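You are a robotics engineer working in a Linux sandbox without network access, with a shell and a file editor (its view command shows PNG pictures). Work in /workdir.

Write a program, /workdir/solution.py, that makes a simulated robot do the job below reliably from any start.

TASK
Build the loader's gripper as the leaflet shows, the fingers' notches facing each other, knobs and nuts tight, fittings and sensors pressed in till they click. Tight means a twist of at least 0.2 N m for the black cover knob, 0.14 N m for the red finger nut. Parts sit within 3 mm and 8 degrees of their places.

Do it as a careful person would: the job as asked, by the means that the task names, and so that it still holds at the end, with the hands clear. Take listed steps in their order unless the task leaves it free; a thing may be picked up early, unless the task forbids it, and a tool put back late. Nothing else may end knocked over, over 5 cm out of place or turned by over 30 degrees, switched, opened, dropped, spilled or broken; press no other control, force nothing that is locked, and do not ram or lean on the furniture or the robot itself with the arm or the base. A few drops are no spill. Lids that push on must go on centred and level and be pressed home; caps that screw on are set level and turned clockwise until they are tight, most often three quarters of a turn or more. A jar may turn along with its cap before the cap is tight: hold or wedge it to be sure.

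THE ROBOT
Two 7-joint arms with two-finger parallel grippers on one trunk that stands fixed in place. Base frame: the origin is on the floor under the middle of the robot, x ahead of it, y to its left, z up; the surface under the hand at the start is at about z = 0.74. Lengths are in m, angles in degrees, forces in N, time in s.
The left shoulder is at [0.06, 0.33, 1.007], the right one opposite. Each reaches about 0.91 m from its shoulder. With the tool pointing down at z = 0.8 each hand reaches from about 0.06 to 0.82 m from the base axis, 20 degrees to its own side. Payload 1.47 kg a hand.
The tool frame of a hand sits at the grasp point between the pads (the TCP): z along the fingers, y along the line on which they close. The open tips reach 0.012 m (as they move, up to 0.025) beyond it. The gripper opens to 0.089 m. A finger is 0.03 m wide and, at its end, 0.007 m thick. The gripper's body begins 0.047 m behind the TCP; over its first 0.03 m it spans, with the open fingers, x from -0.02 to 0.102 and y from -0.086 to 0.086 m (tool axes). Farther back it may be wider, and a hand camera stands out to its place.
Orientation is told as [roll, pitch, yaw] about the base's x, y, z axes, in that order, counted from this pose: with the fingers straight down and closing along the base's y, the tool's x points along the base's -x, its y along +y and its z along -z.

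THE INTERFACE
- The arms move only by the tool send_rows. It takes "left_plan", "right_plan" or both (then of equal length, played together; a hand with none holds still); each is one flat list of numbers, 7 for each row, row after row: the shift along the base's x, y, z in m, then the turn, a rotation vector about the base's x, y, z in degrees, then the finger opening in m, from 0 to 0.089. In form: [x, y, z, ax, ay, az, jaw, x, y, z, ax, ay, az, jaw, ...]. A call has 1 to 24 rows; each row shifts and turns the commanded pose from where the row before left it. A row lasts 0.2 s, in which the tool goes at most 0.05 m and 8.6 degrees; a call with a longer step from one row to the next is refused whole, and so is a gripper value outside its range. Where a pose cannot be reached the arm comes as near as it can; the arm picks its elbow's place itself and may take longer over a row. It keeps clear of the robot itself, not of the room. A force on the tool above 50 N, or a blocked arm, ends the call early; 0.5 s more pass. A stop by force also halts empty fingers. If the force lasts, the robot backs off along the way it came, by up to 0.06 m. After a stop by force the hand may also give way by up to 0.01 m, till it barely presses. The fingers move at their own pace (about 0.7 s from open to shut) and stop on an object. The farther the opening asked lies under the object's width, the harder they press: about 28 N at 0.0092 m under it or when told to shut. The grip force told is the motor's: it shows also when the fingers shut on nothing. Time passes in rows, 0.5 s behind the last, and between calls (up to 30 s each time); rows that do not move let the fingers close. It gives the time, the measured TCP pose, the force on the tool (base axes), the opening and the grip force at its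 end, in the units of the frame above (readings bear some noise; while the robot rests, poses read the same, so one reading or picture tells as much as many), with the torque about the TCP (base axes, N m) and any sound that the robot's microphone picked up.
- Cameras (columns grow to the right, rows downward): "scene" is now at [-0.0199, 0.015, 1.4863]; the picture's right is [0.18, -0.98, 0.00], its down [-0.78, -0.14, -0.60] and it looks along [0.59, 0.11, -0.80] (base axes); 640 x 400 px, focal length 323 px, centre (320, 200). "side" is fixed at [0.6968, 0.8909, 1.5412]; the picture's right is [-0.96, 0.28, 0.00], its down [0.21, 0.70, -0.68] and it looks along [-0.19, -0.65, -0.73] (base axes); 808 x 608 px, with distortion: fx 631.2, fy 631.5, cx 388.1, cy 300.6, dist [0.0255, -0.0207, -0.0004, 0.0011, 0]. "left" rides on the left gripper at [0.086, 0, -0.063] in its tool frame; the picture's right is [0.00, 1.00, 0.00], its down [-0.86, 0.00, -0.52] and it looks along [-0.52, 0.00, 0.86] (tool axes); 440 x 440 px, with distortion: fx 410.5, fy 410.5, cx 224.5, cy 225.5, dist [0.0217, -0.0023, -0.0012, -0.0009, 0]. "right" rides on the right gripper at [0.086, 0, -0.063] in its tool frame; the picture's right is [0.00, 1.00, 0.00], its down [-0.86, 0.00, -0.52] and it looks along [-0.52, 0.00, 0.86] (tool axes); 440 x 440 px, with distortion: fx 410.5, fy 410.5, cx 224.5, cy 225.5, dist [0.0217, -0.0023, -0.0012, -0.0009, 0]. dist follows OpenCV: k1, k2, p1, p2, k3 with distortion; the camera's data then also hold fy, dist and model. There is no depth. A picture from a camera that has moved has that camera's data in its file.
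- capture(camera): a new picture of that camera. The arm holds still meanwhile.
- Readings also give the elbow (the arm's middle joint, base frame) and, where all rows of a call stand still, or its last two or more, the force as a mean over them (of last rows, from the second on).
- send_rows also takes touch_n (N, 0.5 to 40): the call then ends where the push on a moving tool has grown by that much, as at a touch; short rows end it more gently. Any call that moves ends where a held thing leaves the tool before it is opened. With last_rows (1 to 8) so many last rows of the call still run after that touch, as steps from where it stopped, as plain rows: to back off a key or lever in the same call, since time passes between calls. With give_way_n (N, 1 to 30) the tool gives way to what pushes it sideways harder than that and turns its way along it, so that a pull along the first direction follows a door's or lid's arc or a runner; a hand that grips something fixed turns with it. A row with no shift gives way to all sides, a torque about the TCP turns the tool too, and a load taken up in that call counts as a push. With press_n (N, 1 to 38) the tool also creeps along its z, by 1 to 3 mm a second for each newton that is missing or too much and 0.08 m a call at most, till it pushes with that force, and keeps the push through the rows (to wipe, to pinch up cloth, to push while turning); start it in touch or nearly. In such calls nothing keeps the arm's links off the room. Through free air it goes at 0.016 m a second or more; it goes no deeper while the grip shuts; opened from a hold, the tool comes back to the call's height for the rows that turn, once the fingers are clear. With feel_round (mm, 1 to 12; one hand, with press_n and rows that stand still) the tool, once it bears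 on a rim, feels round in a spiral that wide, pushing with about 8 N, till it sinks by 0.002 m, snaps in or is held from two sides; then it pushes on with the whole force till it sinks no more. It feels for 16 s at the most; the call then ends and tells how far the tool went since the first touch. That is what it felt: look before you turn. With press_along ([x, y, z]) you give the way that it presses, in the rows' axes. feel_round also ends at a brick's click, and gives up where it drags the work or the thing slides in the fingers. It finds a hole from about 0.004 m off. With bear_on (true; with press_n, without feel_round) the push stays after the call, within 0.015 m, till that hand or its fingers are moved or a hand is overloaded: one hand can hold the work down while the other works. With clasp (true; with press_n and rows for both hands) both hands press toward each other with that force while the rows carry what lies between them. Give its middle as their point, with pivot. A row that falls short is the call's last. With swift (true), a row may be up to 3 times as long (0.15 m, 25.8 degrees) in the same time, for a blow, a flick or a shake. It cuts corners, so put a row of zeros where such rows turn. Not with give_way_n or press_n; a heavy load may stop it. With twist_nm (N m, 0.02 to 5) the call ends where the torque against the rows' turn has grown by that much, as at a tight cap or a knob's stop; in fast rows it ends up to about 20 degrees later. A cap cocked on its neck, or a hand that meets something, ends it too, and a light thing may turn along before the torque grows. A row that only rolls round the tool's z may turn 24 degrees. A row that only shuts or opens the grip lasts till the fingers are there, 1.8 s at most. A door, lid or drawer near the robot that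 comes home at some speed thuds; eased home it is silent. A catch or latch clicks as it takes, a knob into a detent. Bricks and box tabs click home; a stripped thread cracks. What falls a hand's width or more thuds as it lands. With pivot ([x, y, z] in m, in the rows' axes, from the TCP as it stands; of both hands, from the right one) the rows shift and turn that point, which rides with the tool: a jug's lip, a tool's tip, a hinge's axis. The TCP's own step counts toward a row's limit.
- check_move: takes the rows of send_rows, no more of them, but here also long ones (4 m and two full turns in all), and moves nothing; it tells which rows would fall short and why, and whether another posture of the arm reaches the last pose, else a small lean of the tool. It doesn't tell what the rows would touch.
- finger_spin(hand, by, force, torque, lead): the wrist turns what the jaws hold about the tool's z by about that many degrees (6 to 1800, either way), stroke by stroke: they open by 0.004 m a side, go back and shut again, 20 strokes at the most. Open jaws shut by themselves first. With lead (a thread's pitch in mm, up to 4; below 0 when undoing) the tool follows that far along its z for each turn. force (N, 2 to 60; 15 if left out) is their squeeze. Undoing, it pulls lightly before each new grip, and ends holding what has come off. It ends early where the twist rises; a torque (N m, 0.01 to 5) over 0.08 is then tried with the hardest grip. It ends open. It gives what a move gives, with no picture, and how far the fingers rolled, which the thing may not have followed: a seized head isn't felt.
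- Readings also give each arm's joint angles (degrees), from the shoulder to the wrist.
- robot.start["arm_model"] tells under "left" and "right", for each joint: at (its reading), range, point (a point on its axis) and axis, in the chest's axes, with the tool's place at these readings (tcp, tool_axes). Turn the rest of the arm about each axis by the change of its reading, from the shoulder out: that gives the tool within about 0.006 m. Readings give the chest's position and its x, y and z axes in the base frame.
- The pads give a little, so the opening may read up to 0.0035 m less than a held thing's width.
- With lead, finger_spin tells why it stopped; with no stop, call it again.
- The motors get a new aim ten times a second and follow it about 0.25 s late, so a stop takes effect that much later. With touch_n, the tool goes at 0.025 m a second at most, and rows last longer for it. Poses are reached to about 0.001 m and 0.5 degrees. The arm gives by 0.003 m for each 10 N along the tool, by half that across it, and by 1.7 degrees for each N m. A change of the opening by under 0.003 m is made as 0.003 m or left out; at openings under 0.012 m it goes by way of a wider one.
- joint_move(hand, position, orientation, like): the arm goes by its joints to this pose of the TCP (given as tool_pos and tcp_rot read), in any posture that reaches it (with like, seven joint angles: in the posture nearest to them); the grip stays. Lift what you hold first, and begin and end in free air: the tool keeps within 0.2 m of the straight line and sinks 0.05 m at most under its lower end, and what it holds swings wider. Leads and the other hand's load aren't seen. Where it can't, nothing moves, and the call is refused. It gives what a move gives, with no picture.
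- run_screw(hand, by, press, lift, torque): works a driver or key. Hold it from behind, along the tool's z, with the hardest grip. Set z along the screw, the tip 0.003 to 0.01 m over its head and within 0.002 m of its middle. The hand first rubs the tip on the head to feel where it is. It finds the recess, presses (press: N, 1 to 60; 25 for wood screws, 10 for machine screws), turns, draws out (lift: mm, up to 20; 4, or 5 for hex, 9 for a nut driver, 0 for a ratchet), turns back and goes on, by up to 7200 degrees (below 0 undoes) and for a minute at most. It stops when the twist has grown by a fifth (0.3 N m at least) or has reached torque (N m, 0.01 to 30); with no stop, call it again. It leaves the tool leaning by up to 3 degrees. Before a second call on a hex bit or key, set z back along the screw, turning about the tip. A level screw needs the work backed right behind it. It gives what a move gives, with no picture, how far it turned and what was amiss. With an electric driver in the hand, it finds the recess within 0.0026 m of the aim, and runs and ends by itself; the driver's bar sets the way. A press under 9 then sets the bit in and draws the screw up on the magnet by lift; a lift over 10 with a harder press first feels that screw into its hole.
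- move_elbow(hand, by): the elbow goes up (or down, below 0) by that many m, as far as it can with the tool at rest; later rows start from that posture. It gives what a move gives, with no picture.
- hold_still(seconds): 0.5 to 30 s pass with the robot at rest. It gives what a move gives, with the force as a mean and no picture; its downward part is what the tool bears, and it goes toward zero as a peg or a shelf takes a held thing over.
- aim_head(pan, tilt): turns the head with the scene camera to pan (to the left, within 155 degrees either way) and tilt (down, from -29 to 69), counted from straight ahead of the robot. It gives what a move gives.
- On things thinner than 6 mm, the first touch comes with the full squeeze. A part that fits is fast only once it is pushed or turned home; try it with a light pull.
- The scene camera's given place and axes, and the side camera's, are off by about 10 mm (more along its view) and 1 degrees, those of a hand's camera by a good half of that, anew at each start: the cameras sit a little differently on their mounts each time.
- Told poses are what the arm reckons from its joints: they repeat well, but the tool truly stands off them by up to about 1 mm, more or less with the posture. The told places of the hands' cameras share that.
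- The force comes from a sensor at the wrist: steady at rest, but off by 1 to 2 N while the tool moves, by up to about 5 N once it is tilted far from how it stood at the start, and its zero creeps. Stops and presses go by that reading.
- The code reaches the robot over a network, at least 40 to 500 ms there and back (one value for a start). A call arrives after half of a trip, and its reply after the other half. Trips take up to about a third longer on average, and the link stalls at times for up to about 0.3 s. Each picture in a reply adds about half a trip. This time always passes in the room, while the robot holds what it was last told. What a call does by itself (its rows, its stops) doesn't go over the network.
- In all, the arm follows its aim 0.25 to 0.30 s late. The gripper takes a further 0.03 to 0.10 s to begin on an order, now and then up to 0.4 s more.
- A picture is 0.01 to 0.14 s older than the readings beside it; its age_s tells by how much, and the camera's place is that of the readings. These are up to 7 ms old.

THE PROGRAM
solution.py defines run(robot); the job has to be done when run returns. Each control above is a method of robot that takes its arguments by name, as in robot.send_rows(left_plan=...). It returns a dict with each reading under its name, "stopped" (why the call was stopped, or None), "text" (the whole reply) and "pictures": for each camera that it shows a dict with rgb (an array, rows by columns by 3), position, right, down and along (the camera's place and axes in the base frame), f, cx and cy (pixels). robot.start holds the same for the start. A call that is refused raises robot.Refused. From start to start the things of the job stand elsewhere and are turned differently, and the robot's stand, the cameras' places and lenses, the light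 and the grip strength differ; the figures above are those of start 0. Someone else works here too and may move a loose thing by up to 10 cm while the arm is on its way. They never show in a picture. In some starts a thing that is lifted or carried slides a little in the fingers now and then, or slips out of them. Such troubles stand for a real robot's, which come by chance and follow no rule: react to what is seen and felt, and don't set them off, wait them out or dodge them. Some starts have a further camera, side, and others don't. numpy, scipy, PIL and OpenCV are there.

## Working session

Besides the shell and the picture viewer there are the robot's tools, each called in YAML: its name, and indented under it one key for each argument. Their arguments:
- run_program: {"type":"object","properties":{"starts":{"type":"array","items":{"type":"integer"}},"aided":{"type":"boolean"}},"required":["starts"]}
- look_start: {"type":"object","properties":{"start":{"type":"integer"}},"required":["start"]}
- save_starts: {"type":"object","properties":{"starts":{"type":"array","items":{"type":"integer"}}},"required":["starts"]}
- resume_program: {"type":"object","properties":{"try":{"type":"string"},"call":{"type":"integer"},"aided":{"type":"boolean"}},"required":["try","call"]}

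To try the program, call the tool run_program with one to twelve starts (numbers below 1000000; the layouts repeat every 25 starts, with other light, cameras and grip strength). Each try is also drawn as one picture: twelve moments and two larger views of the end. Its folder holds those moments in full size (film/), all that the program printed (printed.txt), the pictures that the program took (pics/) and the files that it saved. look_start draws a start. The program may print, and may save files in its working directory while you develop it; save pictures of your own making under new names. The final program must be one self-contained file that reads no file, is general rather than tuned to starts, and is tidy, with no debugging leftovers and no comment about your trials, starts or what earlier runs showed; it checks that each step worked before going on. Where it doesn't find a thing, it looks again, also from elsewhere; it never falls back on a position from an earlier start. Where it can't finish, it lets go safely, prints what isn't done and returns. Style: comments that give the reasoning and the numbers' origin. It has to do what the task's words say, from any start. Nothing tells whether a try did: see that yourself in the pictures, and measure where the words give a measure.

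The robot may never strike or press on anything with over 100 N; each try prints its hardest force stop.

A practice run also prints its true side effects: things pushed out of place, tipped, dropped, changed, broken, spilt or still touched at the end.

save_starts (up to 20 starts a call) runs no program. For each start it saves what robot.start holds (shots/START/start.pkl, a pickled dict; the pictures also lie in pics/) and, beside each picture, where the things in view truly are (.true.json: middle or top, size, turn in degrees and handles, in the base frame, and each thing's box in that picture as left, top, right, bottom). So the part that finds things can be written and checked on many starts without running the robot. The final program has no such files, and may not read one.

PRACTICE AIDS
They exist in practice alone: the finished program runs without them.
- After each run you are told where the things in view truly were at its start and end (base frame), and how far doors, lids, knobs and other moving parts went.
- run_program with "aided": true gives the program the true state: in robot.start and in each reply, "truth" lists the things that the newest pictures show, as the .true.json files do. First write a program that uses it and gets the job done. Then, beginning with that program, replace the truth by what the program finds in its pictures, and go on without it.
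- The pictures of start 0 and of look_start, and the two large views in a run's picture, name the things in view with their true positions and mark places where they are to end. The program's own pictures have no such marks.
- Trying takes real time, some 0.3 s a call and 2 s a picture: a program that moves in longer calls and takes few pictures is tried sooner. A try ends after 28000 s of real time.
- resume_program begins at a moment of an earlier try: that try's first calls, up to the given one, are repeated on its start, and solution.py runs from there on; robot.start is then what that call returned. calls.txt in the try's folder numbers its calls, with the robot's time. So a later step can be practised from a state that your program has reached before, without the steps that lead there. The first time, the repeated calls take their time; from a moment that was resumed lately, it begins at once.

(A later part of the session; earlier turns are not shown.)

```bash
cd /workdir && cat src/50_scene.py src/60_arm.py
```

```text
# --------------------------------------------------------------------------
# What is where, and what room there is for the hand
# --------------------------------------------------------------------------

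TABLE = 0.74  # the level that the task gives; the calibration refines it
MAP_CORNER, MAP_SIZE, CELL = np.array([0.1, -0.9]), (720, 1200), 1.5 * MM
COARSE = 3  # cells of the map to one cell of the relief
RELIEF_LEVELS = np.array([0, 10, 20, 30, 45, 60, 80, 100, 125, 150, 180, 210, 240, 270]) * MM
TALLEST = 0.29  # the leaflet, an A3 sheet that leans back


def box_points(box, step):
    """Points on the faces of a box."""
    spans = [np.linspace(a, b, int(abs(b - a) / step) + 2) for a, b in np.transpose(box)]
    grid = np.stack(np.meshgrid(*spans, indexing="ij"), -1)
    faces = np.ones(grid.shape[:3], bool)
    faces[1:-1, 1:-1, 1:-1] = False
    return grid[faces]


@functools.cache
def hand_points(narrow, wide):
    """Tool-frame points on the fingers as they move between two openings, and on the rest of the hand."""
    fingers = [box_points(box, 3.5 * MM) for width in {narrow, wide} for box in finger_boxes(width)]
    tip, knuckle = tip_reach(narrow) / MM, wide / MM / 2 + 50
    boxes = [((-16, -knuckle, tip - 95), (16, knuckle, tip - 58)),
             ((-24, -52, -75), (24, 52, -44)), ((-38, -52, -155), (38, 52, -72)),  # the gripper's body
             ((-57, -18, -120), (-33, 18, -80)),  # its plug
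             ((30, -15, -100), (110, 15, -55)),  # the camera on its bracket
             ((-50, -50, -290), (50, 50, -160))]  # the wrist
    return np.concatenate(fingers), np.concatenate([box_points(np.array(box) * MM, 14 * MM) for box in boxes])


def cells_of(points):
    index = ((points[..., :2] - MAP_CORNER) / CELL).astype(int)
    return np.clip(index[..., 0], 0, MAP_SIZE[0] - 1), np.clip(index[..., 1], 0, MAP_SIZE[1] - 1)


class Heights:
    """A height map, widened by three margins: for fingertips, for the hand, and for travel."""

    def __init__(self, heights, floor):
        self.tight, self.loose, wide = (cv2.dilate(heights, disc(n)) for n in (1, 6, 12))
        self.wide = np.maximum(wide, np.float32(floor))

    @staticmethod
    def gaps(heights, poses, points):
        """For each pose, how far the points stay above the map."""
        poses = np.asarray(poses, np.float32)
        placed = points.astype(np.float32) @ poses[:, :3, :3].transpose(0, 2, 1) + poses[:, None, :3, 3]
        return (placed[..., 2] - heights[cells_of(placed)]).min(1)

    def safe_levels(self, path, points):
        """Heights along a path of tool poses that keep the points 12 mm over everything."""
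        moves = np.linalg.norm(np.diff(path[:, :2, 3], axis=0), axis=1)
        swings = 0.1 * np.linalg.norm(np.diff(path[:, :3, 0], axis=0), axis=1)  # of the camera, 0.1 m out
        run = np.cumsum(np.r_[0, moves + swings])
        # The ends may lie close beside something tall, which the arm then need not rise over.
        at_ends = np.minimum(run, run[-1] - run) < 0.03
        gaps = self.gaps(self.wide, path, points)
        gaps[at_ends] = np.maximum(gaps[at_ends], self.gaps(self.tight, path[at_ends], points) - 0.05)
        needed = path[:, 2, 3] + 0.012 - gaps
        needed[[0, -1]] = np.maximum(needed, path[:, 2, 3])[[0, -1]]
        # One rise and one descent; the arm cuts corners, so neither is steeper than 45 degrees.
        levels = np.minimum(np.maximum.accumulate(needed), np.maximum.accumulate(needed[::-1])[::-1])
        return (levels - np.abs(run[:, None] - run)).max(1)

    def crowding(self, tools, narrow, wide):
        """0 where the hand has room, 1 where the fingers come near something, infinite where it collides."""
        fingers, rest = hand_points(narrow, wide)
        fits = (self.gaps(self.tight, tools, fingers) > 0.5 * MM) & (self.gaps(self.loose, tools, rest) > 4 * MM)
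        return np.where(fits, self.gaps(self.loose, tools, fingers) < 0, np.inf)


class Thing:
    def __init__(self, kind, pose, merit=1.0, fixed=False):
        self.kind, self.pose, self.merit = kind, pose, merit
        self.fixed = fixed  # part of the bench or of the assembly

    @property
    def middle(self):
        return apply(self.pose, self.kind.middle)

    @property
    def round(self):
        """Whether it looks the same in any yaw."""
        return self.kind.rests[0].period == 0 and abs(self.pose[2, 2]) > 0.99

    def same_as(self, other):
        return self.kind is other.kind and np.linalg.norm(other.middle - self.middle) < 0.8 * self.kind.radius

    def whole_in(self, view):
        return view.shows(view.project(apply(self.pose, self.kind.skin))).mean() > 0.9


class Scene:
    """Known things, and a relief of whatever else hides the mat."""

    def __init__(self, body):
        self.body = Thing(BODY, body, fixed=True)
        self.level = body[2, 3]
        self.things = [self.body]
        self.fallen = []  # the kinds of parts that have slipped out, and over which spots
        self.misses = []  # tool poses at which a grasp has failed
        index = np.indices((MAP_SIZE[0] // COARSE, MAP_SIZE[1] // COARSE)).reshape(2, -1).T
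        self.ground = MAP_CORNER + (index + 0.5) * CELL * COARSE
        self.relief = np.full(len(self.ground), TALLEST)

    def loose(self, kind=None):
        return [thing for thing in self.things if not thing.fixed and kind in (None, thing.kind)]

    def solids(self, without=(), error=np.eye(4)):
        return [(thing.kind.shape, error @ thing.pose) for thing in self.things if thing.fixed and thing not in without]

    def heights(self, without=None):
        relief = self.relief.astype(np.float32).reshape(MAP_SIZE[0] // COARSE, -1)
        relief = cv2.medianBlur(relief, 3)  # scratches and grain are no obstacles
        ahead, aside = np.moveaxis(self.ground.reshape(*relief.shape, 2) - self.body.pose[:2, 3], -1, 0)
        # Tall things stand in a row behind the body. What hides the mat elsewhere is a part
        # (55 mm at the most), or lies past the table's edge.
        relief[ahead < 0.11] = relief[ahead < 0.11].clip(0, 0.055)
        # The leaflet, straight behind the body, leans back by 0.14 m over its height of 0.28 m.
        foot = np.maximum.accumulate(np.where(relief == 0, ahead, -1), 0)
        slope = ndimage.maximum_filter1d(0.005 + 2.2 * (ahead - foot), 13, 1)
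        behind = (ahead >= 0.11) & (np.abs(aside) < 0.35)
        relief[behind] = np.minimum(relief, np.maximum(slope, 0.03))[behind]
        heights = np.kron(relief, np.ones((COARSE, COARSE), np.float32)) + np.float32(self.level)
        for thing in self.things:
            if thing is not without:
                points = apply(thing.pose, thing.kind.skin)
                np.maximum.at(heights, cells_of(points), points[:, 2].astype(np.float32))
        # Someone may shift a loose part unseen, so travel stays over the tallest of them everywhere.
        tops = [apply(thing.pose, thing.kind.skin)[:, 2].max() for thing in self.loose()]
        return Heights(heights, min(max(tops, default=self.level), self.level + 0.055))

    def carve(self, view):
        """The space between the camera and the mat, or a known thing, is free of anything else."""
        clear = view.masks["mat"].copy()
        for thing in self.things:
            clear |= silhouette(view, thing.kind, thing.pose, 5)
        for height in RELIEF_LEVELS[RELIEF_LEVELS < view.eye[2] - self.level - 0.1]:
            cells = np.flatnonzero(self.relief > height)
            pixels = view.project(np.c_[self.ground[cells], np.full(len(cells), self.level + height)])
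            shown = view.shows(pixels)
            u, v = np.round(pixels[shown]).astype(int).T
            self.relief[cells[shown][clear[v, u]]] = height

    def detect(self, view, kinds):
        """The things of these kinds that lie on the mat in this view."""
        pixel = (view.eye[2] - self.level) / view.focal[0]
        # No part is over 60 mm wide: anything that holds an 80 mm disc is the leaflet or the floor.
        depth = cv2.distanceTransform((~view.masks["mat"]).astype(np.uint8), cv2.DIST_L2, 5)
        ignored = ndimage.distance_transform_edt(depth * pixel < 0.04) * pixel < 0.04 if depth.max() * pixel > 0.04 \
            else np.zeros(depth.shape, bool)
        for thing in self.things:
            if thing.fixed and thing.kind is not TRESTLE:
                ignored |= silhouette(view, thing.kind, thing.pose, 2)
        found = []
        while kinds:  # another pass finds things that touch one of their own colour
            seen = []
            for kind in kinds:
                for score, rest, T in Finder(view, kind, self.level, ignored).candidates():
                    if score > 0.3:
                        slack = (5, 5, 0, 0, 0, 10 * (rest.period > 0))
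                        T = fit(view, kind.shape, T, pose(apply(T, kind.middle)), slack, 3 * MM, self.solids())
                        seen.append(Thing(kind, T, score * support_of(view, kind.shape, T, self.solids())[0]))
                        log("      seen", kind.name, seen[-1].middle * 1000, yaw_of(T), score, seen[-1].merit)  #DEV
            kinds = set()
            for thing in sorted(seen, key=lambda thing: -thing.merit):
                own = silhouette(view, thing.kind, thing.pose, 0)
                if thing.merit > 0.2 and (own & ignored).sum() < 0.4 * own.sum():
                    found.append(thing)
                    kinds.add(thing.kind)
                    ignored |= grown(own, 3)
        return found

    def refit(self, view, thing):
        """The support and pose of a loose thing that is known to within a few millimetres."""
        shape, others = thing.kind.shape, self.solids([thing])
        T = fit(view, shape, thing.pose, pose(thing.middle), (3, 3, 0, 0, 0, 0 if thing.round else 4), 3 * MM, others)
        return support_of(view, shape, T, others)[0], T

    def notice(self, view, kinds=LOOSE_KINDS, newer=True):
        """Updates the things from a view that looks down; returns those taken over from it.

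        A thing seen whole in a `newer` view replaces its old record; else the clearer sight wins.
        """
        found = self.detect(view, kinds)
        for thing in self.loose() if newer else ():
            if thing.whole_in(view) and not any(thing.same_as(other) for other in found):
                support, T = self.refit(view, thing)  # glare may bleach a part, but its edges stay
                if support > 0.6:
                    found.append(Thing(thing.kind, T, thing.merit))
                    continue
            own = silhouette(view, thing.kind, thing.pose, 0) & ~view.blocked
            if own.sum() > 100 and view.masks["mat"][own].mean() > 0.75:
                self.things.remove(thing)  # only mat lies there now
        for thing in found:
            twins = [other for other in self.loose() if thing.same_as(other)]
            if newer and thing.whole_in(view) or all(thing.merit > other.merit for other in twins):
                self.things = [other for other in self.things if other not in twins] + [thing]
        return [thing for thing in found if thing in self.things]


def find_body(view):
    """The support and pose of the likeliest body in a view that looks down; the camera may be uncalibrated."""
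    best = (0.0, None)
    for score, _, T in Finder(view, BODY, TABLE, np.zeros_like(view.blocked)).candidates():
        if score > 0.3:
            starts = [(x, 0, 0, 0, 0, yaw) for x in (-6, 0, 6) for yaw in (0, 180)]
            frame = pose(apply(T, BODY.middle), T[:3, :3])
            support, T = best_fit(view, BODY.shape, T, frame, (10, 10, 8, 1, 1, 3), 6 * MM, starts)
            log("      body", T[:3, 3] * 1000, yaw_of(T), score, support)  #DEV
            best = max(best, (support * score ** 0.5, T), key=lambda entry: entry[0])
    return best


def calibrate(sightings, body):
    """The body's pose and each camera's mount that best explain the sightings.

    A sighting is (hand, told camera pose, pose of the body in the camera's frame).
    """
    corners = box_corners(BODY.shape.bounds())

    def unpack(x):
        return nudged(body, (*x[:3], 0, 0, x[3])), {hand: nudged(np.eye(4), x[4 + 6 * i:10 + 6 * i])
                                                  for i, hand in enumerate(HANDS)}

    def misfit(x):
        T, mounts = unpack(x)
        errors = [(apply(told @ mounts[hand] @ seen, corners) - apply(T, corners)).ravel() / MM
                  for hand, told, seen in sightings]
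        # Height is the weakest direction, so it leans on the table's given level.
        return np.concatenate(errors + [[5 * (T[2, 3] - TABLE) / MM], 0.02 * x[4:]])

    x = optimize.least_squares(misfit, np.zeros(16), loss="soft_l1").x
    log("calibration", x, "rms", misfit(x)[:-13].reshape(-1, 24).std(1))  #DEV
    return unpack(x)


# --------------------------------------------------------------------------
# The arms
# --------------------------------------------------------------------------

class Kinematics:
    """The arm model of robot.start, to tell beforehand which poses an arm reaches."""

    def __init__(self, start, hand):
        model = start["arm_model"][hand]
        chest = pose(start["chest position"], np.array(start["chest axes"]).T)
        self.at = np.radians(model["at"])
        self.limits = np.radians(model["range"]).T
        self.points = apply(chest, model["point"])
        self.axes = unit(np.array(model["axis"]) @ chest[:3, :3].T)
        self.tool = chest @ pose(model["tcp"], np.array(model["tool_axes"]).T)
        self.shoulder = self.points[0]
        self.sense = np.sign(self.axes[0, 2])  # the left arm counts its rolling joints the other way

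    def forward(self, joints):
        """Tool poses, joint axes and points on them, for rows of joint angles (radians)."""
        T = np.tile(np.eye(4), (len(joints), 1, 1))
        axes, points = [], []
        for axis, point, angle in zip(self.axes, self.points, (joints - self.at).T):
            axes.append(T[:, :3, :3] @ axis)
            points.append(T[:, :3, :3] @ point + T[:, :3, 3])
            link = np.tile(np.eye(4), (len(joints), 1, 1))
            link[:, :3, :3] = Rotation.from_rotvec(np.outer(angle, axis)).as_matrix()
            link[:, :3, 3] = point - link[:, :3, :3] @ point
            T = T @ link
        return T @ self.tool, np.stack(axes, 1), np.stack(points, 1)

    def solve(self, targets, spare=7):
        """Elbow-up postures (degrees) for tool poses, and which of the poses are reached.

        Each joint keeps `spare` degrees more from its ends, so that corrections remain possible.
        """
        targets = np.array(targets)
        reach = targets[:, :3, 3] - self.shoulder
        bearing = np.arctan2(reach[:, 1], reach[:, 0])
        heading = np.arctan2(-targets[:, 0, 1], targets[:, 1, 1])  # where the hand camera's side faces
        rest = np.tile([0.0, 0.4, 0.0, 1.8, 0.0, 0.6, 0.0], (len(targets), 1))
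        rest[:, 0] = self.sense * bearing
        rest[:, 6] = -self.sense * wrap(heading + np.pi - bearing, 2 * np.pi)
        low, high = self.limits + np.radians(3 + spare) * np.array([[1], [-1]])
        low[3] = np.radians(28 + spare)  # at 23 the elbow is straight
        joints = np.clip(rest, low, high)
        for step in range(45):
            tools, axes, points = self.forward(joints)
            twist = Rotation.from_matrix(targets[:, :3, :3] @ tools[:, :3, :3].transpose(0, 2, 1)).as_rotvec()
            miss = np.c_[targets[:, :3, 3] - tools[:, :3, 3], 0.25 * twist]
            J = np.concatenate([np.cross(axes, tools[:, None, :3, 3] - points), 0.25 * axes], 2)
            pull = -0.2 * (step < 32) * joints * (0, 0, 1, 0, 0.5, 0, 0)
            free = np.ones_like(joints, bool)
            for _ in range(2):  # the second pass leaves out joints that run into their ends
                A = J * free[..., None]
                wish = pull * free
                lack = miss - (A * wish[..., None]).sum(1)
                gram = A.transpose(0, 2, 1) @ A + 2e-4 * np.eye(6)
                change = wish + (A @ np.linalg.solve(gram, lack[..., None]))[..., 0]
                free &= ~((joints <= low) & (change < 0) | (joints >= high) & (change > 0))
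            change *= np.minimum(1, 0.35 / (np.abs(change).max(1, keepdims=True) + 1e-9))
            joints = np.clip(joints + change, low, high)
        return np.degrees(joints), np.linalg.norm(miss, axis=1) < 1.0 * MM

    def strain(self, targets):
        """A cost for each tool pose: 0 in mid-range, growing toward the joints' ends, infinite out of reach."""
        if not len(targets):
            return np.zeros(0)
        joints, reached = self.solve(targets)
        _, _, upper_roll, elbow, fore_roll, wrist, roll = joints.T
        excess = [(np.abs(roll) - 130) / 35, (50 - elbow) / 15, (np.abs(fore_roll) - 80) / 50,
                  (np.abs(upper_roll) - 30) / 30, (np.abs(wrist) - 100) / 30]
        return np.where(reached, np.maximum(excess, 0).sum(0) + np.abs(roll) / 600, np.inf)


ROW_SHIFT, ROW_TURN, ROW_ROLL, CALL_ROWS = 0.048, 8.4, 23.5, 24  # just under the limits of send_rows
WIDE_OPEN = 0.089


class Arm:
    def __init__(self, robot, hand):
        self.robot, self.hand = robot, hand
        self.side = 1 if hand == "left" else -1
        self.kinematics = Kinematics(robot.start, hand)
        self.mount = np.eye(4)
        self.offset = np.zeros(3)  # of the tool's readings against the camera's told place, about 0.5 mm
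        self.clicked = False
        self.read(robot.start)
        self.aim = self.tool  # the commanded pose, from which the next row counts
        self.jaw = min(self.width, WIDE_OPEN)
        self.load = None  # the Load that the hand holds

    def read(self, reply):
        roll, pitch, yaw = reply[f"{self.hand}_tcp_rot"]
        self.tool = pose(reply[f"{self.hand}_tool_pos"] + self.offset, tool_axes(yaw, pitch, roll))
        self.joints = np.array(reply[f"{self.hand}_joint angles"])
        self.force = np.array(reply[f"{self.hand}_contact_force"])
        self.moment = np.array(reply[f"{self.hand}_moment"])
        self.width = reply[f"{self.hand}_gripper_width"]
        self.reply = reply
        self.clicked |= any(line.startswith("heard") and ("snap" in line or "click" in line)
                            for line in reply["text"].splitlines())

    def play(self, poses, jaw=None, **options):
        """Sends one row for each pose; True if a stop ended them early."""
        self.jaw = self.jaw if jaw is None else float(np.clip(jaw, 0, WIDE_OPEN))
        for first in range(0, len(poses), CALL_ROWS):
            plan, last = [], self.aim
            for T in poses[first:first + CALL_ROWS]:
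                plan += [*(T[:3, 3] - last[:3, 3]), *turn_vector(T[:3, :3] @ last[:3, :3].T), self.jaw]
                last = T
            reply = self.robot.send_rows(**{f"{self.hand}_plan": [float(v) for v in plan]}, **options)
            self.read(reply)
            self.aim = last  #DEV
            log_reply(self, len(plan) // 7, options)  #DEV
            self.aim = self.tool if reply["stopped"] else last
            if self.load and self.width < self.load.width - 3 * MM:
                raise Trouble(f"the {self.load.kind.name} slipped out of the fingers")
            if reply["stopped"]:
                return True
        return False

    def line(self, start, end, shift=ROW_SHIFT, angle=ROW_TURN):
        """Poses in even steps along the straight way from start to end."""
        distance, rotation = apart(start, end)
        n = int(max(1, np.ceil(distance / shift), np.ceil(rotation / angle)))
        vector = turn_vector(end[:3, :3] @ start[:3, :3].T)
        return [pose(start[:3, 3] + (end[:3, 3] - start[:3, 3]) * k / n, turn(vector * k / n) @ start[:3, :3])
                for k in range(1, n + 1)]

    def move(self, target, shift=ROW_SHIFT, **options):
        return self.play(self.line(self.aim, target, shift), **options)

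    def rise(self, height, **options):
        return self.move(shifted(self.aim, height * UP), 0.015, **options)

    def set_jaw(self, opening):
        self.play([self.aim], opening)

    def corrected(self, target):
        """Friction leaves the tool up to 1 mm off its aim; this is the aim that makes up for it."""
        return shifted(target, (self.aim - self.tool)[:3, 3] * (1, 1, 0))

    def move_by_joints(self, target, like):
        angles = Rotation.from_matrix(target[:3, :3] @ DOWN_TOOL).as_euler("xyz", degrees=True)
        try:
            self.read(self.robot.joint_move(hand=self.hand, position=(target[:3, 3] - self.offset).tolist(),
                                            orientation=angles.tolist(), like=like.tolist()))
        except self.robot.Refused:
            log("joint_move refused", self.hand, target[:3, 3], angles, like)  #DEV
            return False
        arrived = apart(self.tool, target)[0] < 5 * MM
        self.aim = target if arrived else self.tool
        log_reply(self, "joints", like.round())  #DEV
        return arrived

    def look(self):
        view = View(self.robot.capture(camera=self.hand)["pictures"][self.hand], self.mount, self.width)
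        self.offset += 0.15 * (view.tool - self.tool)[:3, 3]
        self.tool = view.tool  # this scatters less than the readings do
        log_view(self, view)  #DEV
        return view
```

```bash
cd /workdir && cat src/70_plan.py; sed -n 1,260p src/80_job.py
```

```text
# --------------------------------------------------------------------------
# The leaflet's steps, and planning how to get a part from the mat to its place
# --------------------------------------------------------------------------

class Step:
    """One part to mount: its place `at` (x, y, z in mm, yaw) on its parent, the body by default.

    mouth: how far over its place the part meets what guides it (mm).
    top: how far over its place the highest thing under it reaches.
    drop: how far over its place the fingers may let go of it.
    lean: how far the hand may lean while it holds the part there.
    twist: the twist (N m) that the task calls tight, for what is screwed on.
    """

    def __init__(self, name, kind, at, mouth, top=0.0, drop=0.0, lean=31, parent=None, twist=None, clicks=False):
        self.name, self.kind, self.parent, self.lean = name, kind, parent, lean
        self.local = flat_pose(*np.array(at[:3]) * MM, at[3])
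        self.mouth, self.top, self.drop = mouth * MM, max(top, mouth) * MM, drop * MM
        self.twist, self.clicks = twist, clicks
        self.alike = np.eye(4)  # which of the poses that count as its place the part takes
        self.thing = None  # set once the part is in its place
        self.done = False

    def place(self, scene):
        return (self.parent.thing if self.parent else scene.body).pose @ self.local

    def seat(self, scene):
        return self.place(scene) @ self.alike


def leaflet_steps():
    """The posts stand in the middle of the cover's slots, 53 mm out; the left rack's bar runs in front."""
    sides = (("left", 1), ("right", -1))
    racks = [Step(f"{name} rack", RACK, (0, 53 * side, 36.2, 90 * side), 12, top=28) for name, side in sides]
    steps = [Step("pinion", PINION, (0, 0, 36.2, 0), 22), *racks,
             Step("cover", COVER, (0, 0, 48, 90), 16, top=43, drop=3.5)]
    steps += [Step(f"{name} knob", KNOB, (0, 98 * side, 54, 0), 9.2, lean=3, twist=0.2) for name, side in sides]
    for kind, height, options in ((RISER, 19.5, {}), (FINGER, 31.5, {}), (NUT, 45.5, {"lean": 3, "twist": 0.14})):
        mouth = 55 - height if kind is NUT else 44.5 - height  # the stud's top, or the post's
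        steps += [Step(f"{name} {kind.name}", kind, (0, 0, height, 0), mouth, top=55 - height, parent=rack, **options)
                  for (name, _), rack in zip(sides, racks)]
    for kind, out in ((FITTING, 26), (SENSOR, 80)):
        steps += [Step(f"{name} {kind.name}", kind, (-50, out * side, 18, 0), 12, drop=5.5, lean=42, clicks=True)
                  for name, side in sides]
    return steps


class Grasp:
    """The tool's pose in the part's frame as it takes the part (`taking`) and then holds it (`local`).

    They differ where the fingers close askew and so turn the part square to themselves.
    """

    def __init__(self, taking, local, width, opening, cost):
        self.taking, self.local, self.width, self.opening, self.cost = taking, local, width, opening, cost


class Plan:
    """An arm takes a thing with a grasp and brings it to `goal`: its place, or else a stop on the way."""

    def __init__(self, cost, arm=None, grasp=None, goal=None):
        self.cost, self.arm, self.grasp, self.goal = cost, arm, grasp, goal
        self.final = True


PITCHES = (0, 10, -10, 20, -20, 30, -30, 40, 50, 60)  # past 60 the gripper's body meets the table
RELEASE = 6 * MM  # how much the fingers open to let go


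def pad_pose(grip, middle, axes, pitch, floor):
    """The tool pose that has a grip's middle between the pads and their lowest corner not under `floor`."""
    lean = np.radians(abs(pitch))
    aside = min(10, 0.225 * abs(pitch)) * MM  # a leaning pad takes the part near its low corner
    depth = min(grip.depth, (middle[2] - floor - (15.5 * MM - aside) * np.sin(lean)) / np.cos(lean))
    return pose(middle - axes @ (-np.sign(pitch) * aside, 0, tip_reach(grip.width) - depth), axes)


def grasps_of(scene, kind, T, heights, skews=(0,)):
    """The grasps for which there is room around a part at pose T."""
    grasps = []
    for grip, skew in itertools.product(kind.grips, skews):
        middle = apply(T, grip.middle)
        floor = max(scene.level + 1.5 * MM, middle[2] - grip.depth)
        ways = [(np.degrees(np.arctan2(-x, y)) + flip + skew, pitch) for x, y, z in grip.lines @ T[:3, :3].T
                if abs(z) < 0.3 for flip in (0, 180) for pitch in PITCHES]
        if not ways:
            continue
        tools = np.array([pad_pose(grip, middle, tool_axes(*way), way[1], floor) for way in ways])
        squared = flat_pose(*middle, skew) @ pose(-middle) @ T
        span = round(grip.width + 0.031 * np.sin(np.radians(abs(skew))), 4)
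        # Where it is cramped, the fingers open less or stay higher.
        choices = [(min(span + spare, WIDE_OPEN), rise) for rise in (0, 3 * MM, 6 * MM) for spare in (12 * MM, 6 * MM)
                   if not rise or floor + rise <= middle[2] - grip.least]
        costs = np.full((len(choices), len(ways)), np.inf)
        for row, (opening, rise) in enumerate(choices):
            todo = costs.min(0) > 0.7 * row
            if todo.any():
                costs[row, todo] = 0.7 * row + heights.crowding(raised(tools[todo], rise), grip.width, opening)
        for tool, row, cost in zip(tools, costs.argmin(0), costs.min(0)):
            opening, rise = choices[row]
            if np.isfinite(cost):
                tool = raised(tool, rise)
                cost += 8 * sum(np.less(apart(tool, miss), (0.01, 8)).all() for miss in scene.misses)
                grasps.append(Grasp(inverse(T) @ tool, inverse(squared) @ tool, grip.width, opening,
                                    cost + tilt_of(tool) / 15 + abs(skew) / 10))
    return grasps


def best_move(arms, T, grasps, goals, heights, lean, drop=0.0, onward=0.0):
    """The cheapest Plan from pose T to one of the goals, each of which has an `onward` cost."""
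    best = Plan(np.inf)
    for width in {grasp.width for grasp in grasps}:
        group = [grasp for grasp in grasps if grasp.width == width]
        takings = T @ np.array([grasp.taking for grasp in group])
        ends = np.array(goals)[None] @ np.array([grasp.local for grasp in group])[:, None]
        upright = tilt_of(ends) <= lean
        if not upright.any():
            continue
        # With round parts many pairs of grasp and goal end in the same tool pose.
        _, first, again = np.unique(np.round(ends[upright].reshape(-1, 16) + 1e-5, 3), axis=0,
                                    return_index=True, return_inverse=True)
        distinct = ends[upright][first]
        room = 0.5 * heights.crowding(raised(distinct, drop), width, width + RELEASE)
        for arm in arms:
            put = room + tilt_of(distinct) / 10
            put[np.isfinite(put)] += arm.kinematics.strain(distinct[np.isfinite(put)])
            costs = np.full(upright.shape, np.inf)
            costs[upright] = put[again.ravel()]
            useful = np.isfinite(costs).any(1)
            costs[useful] += arm.kinematics.strain(takings[useful])[:, None]
            costs += np.array([grasp.cost for grasp in group])[:, None] + onward
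            i, j = np.unravel_index(costs.argmin(), costs.shape)
            if costs[i, j] < best.cost:
                best = Plan(costs[i, j], arm, group[i], goals[j])
    return best


def free_spot(scene, heights, kind):
    """A clear spot on the mat in front of the robot, where both hands reach in any yaw."""
    room = cv2.distanceTransform((heights.tight < scene.level + MM).astype(np.uint8), cv2.DIST_L2, 5) * CELL
    spots = np.array(list(itertools.product(np.arange(0.36, 0.58, 0.01), np.arange(-0.25, 0.25, 0.01))))
    merit = np.minimum(room[cells_of(spots)], kind.radius + 0.055) - 0.1 * np.linalg.norm(spots - (0.45, 0), axis=1)
    return spots[merit.argmax()]


def plan_for(scene, arms, thing, step):
    """Straight to the place if one arm can do that; else to a spot from which one can."""
    kind, heights = thing.kind, scene.heights(without=thing)
    places = [step.place(scene) @ alike for alike in kind.alike]

    def direct(T):
        return best_move(arms, T, grasps_of(scene, kind, T, heights), places, heights, step.lean, step.drop)

    plan = direct(thing.pose)
    if plan.arm:
        return plan
    spot, rest = free_spot(scene, heights, kind), kind.rests[-1]
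    period = rest.period or 30
    stops, onward = [], []
    for yaw in np.arange(0, period, 30):
        T = kind.lying(rest, *spot, scene.level, yaw)
        if heights.gaps(heights.loose, [T], kind.skin[::7])[0] > -MM:
            cost = direct(T).cost
            for spin in np.arange(0, 360, period):
                stops.append(kind.lying(rest, *spot, scene.level, yaw + spin))
                onward.append(cost)
    for skews in ((0,), (-15, 15, -30, 30)) if stops else ():
        grasps = grasps_of(scene, kind, thing.pose, heights, skews)
        plan = best_move(arms, thing.pose, grasps, stops, heights, 62, 3 * MM, np.array(onward))
        if plan.arm:
            plan.final = False
            return plan
    return plan


# --------------------------------------------------------------------------
# The job
# --------------------------------------------------------------------------

LOOKING_DOWN = 31  # the pitch at which a hand's camera looks straight down
THREAD_LEAD = {KNOB: 1.25 * MM, NUT: 1.0 * MM}  # M8 and M6
# Openings relative to a part's width: a grip of about 12 N, the full 28 N, and room to turn round it.
LIGHT, FIRM, CLEAR = 4 * MM, 12 * MM, 9 * MM


def eye_pose(target, distance, yaw, pitch=LOOKING_DOWN):
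    """The tool pose whose camera looks at the target from that distance."""
    axes = tool_axes(yaw, pitch)
    return pose(np.array(target) - axes @ apply(CAMERA, (0, 0, distance)), axes)


class Load:
    """A part in the hand: its pose in the tool frame, the opening that holds it, and where it lay."""

    def __init__(self, kind, local, width, origin):
        self.kind, self.local, self.width, self.origin = kind, local, width, origin
        self.bias = None


class Job:
    def __init__(self, robot):
        self.robot = robot
        self.arms = [Arm(robot, hand) for hand in HANDS]
        self.scene = None
        self.steps = leaflet_steps()

    # ---- getting about

    def travel(self, arm, target, jaw=None):
        """Goes to the target by way of the postures between, as high as the map asks for."""
        joints, reached = arm.kinematics.solve([target])
        if not reached[0]:
            raise Trouble("a pose is out of reach")
        distance, _ = apart(arm.aim, target)
        count = int(max(2, distance / 0.012, np.abs(joints[0] - arm.joints).max() / 4)) + 1
        shares = np.linspace(0, 1, count)
        path = arm.kinematics.forward(np.radians(arm.joints + np.outer(shares, joints[0] - arm.joints)))[0]
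        for end, wanted, weights in ((0, arm.aim, 1 - shares), (-1, target, shares)):  # the model is a little off
            shift, twist = wanted[:3, 3] - path[end, :3, 3], turn_vector(wanted[:3, :3] @ path[end, :3, :3].T)
            path[:, :3, 3] += np.outer(weights, shift)
            path[:, :3, :3] = turn(np.outer(weights, twist)) @ path[:, :3, :3]
        if self.scene:
            path = self.clear_path(arm, path, jaw)
        if path[0, 2, 3] > arm.aim[2, 3] + 2 * MM:
            self.go(arm, [path[0]], shift=0.02)
        self.go(arm, path[1:], jaw, shift=0.03 if arm.load else ROW_SHIFT)
        if path[-1, 2, 3] > target[2, 3] + 0.1 * MM:
            self.go(arm, [target], shift=0.015)

    def clear_path(self, arm, path, jaw):
        """Lifts a path over what is in its way. Tall things stand at the back, where the arm
        cannot reach over them, so there the path draws back toward the robot instead."""
        heights = self.scene.heights()
        widths = sorted(round(w, 3) for w in (arm.jaw, arm.jaw if jaw is None else jaw))
        points = np.concatenate(hand_points(*([round(arm.width, 3)] * 2 if arm.load else widths)))[::2]
        if arm.load:
            points = np.r_[points, apply(arm.load.local, arm.load.kind.skin[::11])]
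        best = (np.inf, None)
        for back, aside in [(0, 0), *itertools.product((0.05, 0.11, 0.2), (0, 0.5, -0.5))]:
            detour = path.copy()
            detour[:, :2, 3] += np.outer(np.clip(path[:, 0, 3] - 0.55, 0, back), (-1, aside))
            detour = np.array([path[0], *arm.line(path[0], detour[0], 0.012), *detour[1:],
                               *arm.line(detour[-1], path[-1], 0.012)])
            detour[:, 2, 3] = heights.safe_levels(detour, points)
            climb = detour[:, 2, 3].max() - path[[0, -1], 2, 3].max()
            if climb + back < best[0] and arm.kinematics.solve(detour[::2], spare=0)[1].all():
                best = (climb + back, detour)
            if best[0] < 0.07:
                break
        if best[1] is None:
            raise Trouble("there is no clear way")
        return best[1]

    @staticmethod
    def go(arm, path, jaw=None, shift=ROW_SHIFT):
        """Follows a path through free air in as few rows as their limits allow."""
        fine, last = [], arm.aim
        for T in path:
            fine += arm.line(last, T, shift / 4, ROW_TURN / 4)
            last = T
        rows = [arm.aim]
        for T, following in zip(fine, fine[1:]):
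            distance, angle = apart(rows[-1], following)
            if distance > shift or angle > ROW_TURN:
                rows.append(T)
        if arm.play(rows[1:] + [fine[-1]], jaw):
            raise Trouble(f"the {arm.hand} arm was stopped: {arm.reply['stopped']}")
        if apart(arm.tool, fine[-1])[0] > 6 * MM:
            raise Trouble(f"the {arm.hand} arm fell short")

    @staticmethod
    def repose(arm):
        """The arm picks its own elbow, which drifts; this brings back the posture that the plans assume."""
        joints, reached = arm.kinematics.solve([arm.aim])
        if reached[0] and np.abs(joints[0] - arm.joints).max() > 20:
            arm.move_by_joints(arm.aim, joints[0])

    @staticmethod
    def parking(arm):
        return eye_pose((0.42, 0.5 * arm.side, TABLE), 0.42, 180)

    def park(self, arm):
        if apart(arm.aim, self.parking(arm))[0] > 0.02:
            self.travel(arm, self.parking(arm), WIDE_OPEN)
            self.repose(arm)

    def make_way(self, arm):
        for other in self.arms:
            if other is not arm:
                self.park(other)

    # ---- looking

    def unfold(self, arm):
        """From the start posture, with the elbow out, to the one with the elbow up."""
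        target = self.parking(arm)
        joints = arm.kinematics.solve([target])[0][0]
        if not arm.move_by_joints(target, joints):
            self.go(arm, [pose(target[:3, 3], arm.aim[:3, :3])])
            if not arm.move_by_joints(target, joints):
                self.travel(arm, target)
                self.repose(arm)

    def sweep(self, arm, shift=(0, 0), yaw=180):
        """Six views of this arm's half of the mat; from 0.42 m up each covers 0.45 m square."""
        self.make_way(arm)
        views = []
        for x, y in ((0.42, 0.5), (0.75, 0.5), (0.75, 0.28), (0.75, 0.06), (0.42, 0.06), (0.42, 0.28)):
            target = eye_pose((x + shift[0], (y + shift[1]) * arm.side, TABLE), 0.42, yaw)
            if apart(arm.aim, target)[0] > 0.01:
                self.travel(arm, target, WIDE_OPEN)
            views.append(arm.look())
        return views

    def sight_body(self, arm, body):
        """Views of the body from several sides, which also calibrate this hand's camera."""
        self.make_way(arm)
        middle = apply(body, BODY.middle)
        sightings = []
        for distance, way in ((0.34, 0), (0.25, 1), (0.25, -1)):
            ways = np.array(list(itertools.product((65, 45, 25), (5, 15, 25, 35, 45))))
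            options = [eye_pose(middle, distance, 180 + way * turned, pitch) for turned, pitch in ways]
            costs = arm.kinematics.strain(options) + (ways @ (-1, 1) / 25 if way else np.abs(ways[:, 1] - 30) / 10)
            if not np.isfinite(costs.min()):
                continue
            self.travel(arm, options[costs.argmin()])
            view = arm.look()
            starts = [(*shift / MM, 0, 0, 0) for shift in slides(view, BODY.shape, body, 0.028)]
            support, T = best_fit(view, BODY.shape, body, pose(middle), (10, 10, 10, 2, 2, 2), 3 * MM, starts)
            if support > 0.55:
                T = fit(view, BODY.shape, T, pose(middle), (10, 10, 10, 3, 3, 3), 2 * MM)
                sightings.append((arm.hand, view.told, inverse(view.pose) @ T))
            log("sighting", arm.hand, support)  #DEV
        if len(sightings) < 2:
            raise Trouble(f"the {arm.hand} camera does not make out the body")
        return sightings

    def survey(self):
        for arm in self.arms:
            self.unfold(arm)
        for shift in ((0, 0), (-0.06, -0.08)):
            views = {arm: self.sweep(arm, shift) for arm in self.arms}
            support, seen = max((find_body(view) for own in views.values() for view in own), key=lambda entry: entry[0])
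            if support > 0.45:
                break
        else:
            raise Trouble("the gripper's body was not found")
        body = flat_pose(*seen[:2, 3], TABLE, yaw_of(seen))
        sightings = [entry for arm in self.arms[::-1] for entry in self.sight_body(arm, body)]
        body, mounts = calibrate(sightings, body)
        self.scene = Scene(body)
        for arm in self.arms:
            arm.mount = mounts[arm.hand]
            for view in views[arm]:
                view.remount(arm.mount)
        self.take_stock([view for own in views.values() for view in own])

    def take_stock(self, views):
        self.scene.things = [thing for thing in self.scene.things if thing.fixed]
        for view in views:
            self.scene.notice(view, LOOSE_KINDS + (HOLDER,), newer=False)
        for view in views:
            self.scene.carve(view)
        log("stock", *[f"\n  {t.kind.name} {t.merit:.2f} {(t.middle * 1000).round()} {yaw_of(t.pose):.0f}" for t in sorted(self.scene.things, key=lambda t: t.kind.name)])  #DEV

    def view_of(self, arms, target, least, pitches, near=None):
        """Looks at a target from at least that far, at the first pitch that suits, in a pose like `near`."""
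        heights = self.scene.heights()
        options, costs = [], []
        for extra, rank, yaw in itertools.product((0, 0.05, 0.1, 0.18), range(len(pitches)), range(0, 360, 15)):
            options.append(eye_pose(target, least + extra, yaw, pitches[rank]))
            costs.append(extra * 20 + rank + (0 if near is None else apart(options[-1], near)[1] / 120))
        points = np.concatenate(hand_points(WIDE_OPEN, WIDE_OPEN))[::2]
        costs = np.where(heights.gaps(heights.wide, options, points) > 0.012, costs, np.inf)
        costs = np.array([costs + arm.kinematics.strain(options) for arm in arms])
        if not np.isfinite(costs.min()):
            raise Trouble("there is no room to look from")
        which, option = np.unravel_index(costs.argmin(), costs.shape)
        arm = arms[which]
        self.make_way(arm)
        self.travel(arm, options[option], WIDE_OPEN)
        self.repose(arm)
        return arm, arm.look()

    def look_over(self, arms, spot, least, near=None, pitches=(LOOKING_DOWN, 42)):
        """Looks down on a spot and updates the scene; gives the things found."""
        _, view = self.view_of(arms, (*spot[:2], self.scene.level), least, pitches, near)
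        found = self.scene.notice(view)
        self.scene.carve(view)
        return found

    def choose(self, step):
        """The known part that suits the step best, and the plan for it."""
        side = np.sign(step.place(self.scene)[1, 3] - self.scene.body.pose[1, 3])
        # First one that lies up on the assembly, then one that is plainly seen on the step's side.
        things = sorted(self.scene.loose(step.kind), reverse=True, key=lambda thing: (
            thing.middle[2] > self.scene.level + 0.035, side * thing.middle[1] + 3 * min(thing.merit, 0.4)))
        for thing in things:
            plan = plan_for(self.scene, self.arms, thing, step)
            if plan.arm:
                return thing, plan
        if things:
            self.scene.things = [thing for thing in self.scene.things if thing not in things]
        raise Trouble(f"no way was found to take a {step.kind.name}")

    def locate(self, step):
        """A part for the step, freshly seen from near by, and the plan for it."""
        kind, shifts = step.kind, [(0, 0), (0.05, -0.08), (-0.05, 0.06)]
        for _ in range(8):
            if not self.scene.loose(kind):
                if not shifts:
                    break
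                shift = shifts.pop(0)
                self.take_stock([view for arm in self.arms for view in self.sweep(arm, shift)])
                continue
            thing, plan = self.choose(step)
            # From 0.4 m the view takes in the 10 cm by which someone may have moved the part.
            for least, pitches in ((0.2 + kind.radius, (LOOKING_DOWN, 42)), (0.4, (20, 42, LOOKING_DOWN))):
                found = self.look_over([plan.arm], thing.middle, least, thing.pose @ plan.grasp.taking, pitches)
                found = [other for other in found if other.kind is kind]
                if found:
                    thing = min(found, key=lambda other: np.linalg.norm(other.middle - thing.middle))
                    plan = plan_for(self.scene, self.arms, thing, step)
                    if plan.arm:
                        return thing, plan
                    break
            if thing in self.scene.things:
                self.scene.things.remove(thing)
        raise Trouble(f"no {kind.name} was found within reach")

    @staticmethod
    def see_load(arm, view):
        """Measures how the part lies in the fingers; True if it has slid since the last look.
```

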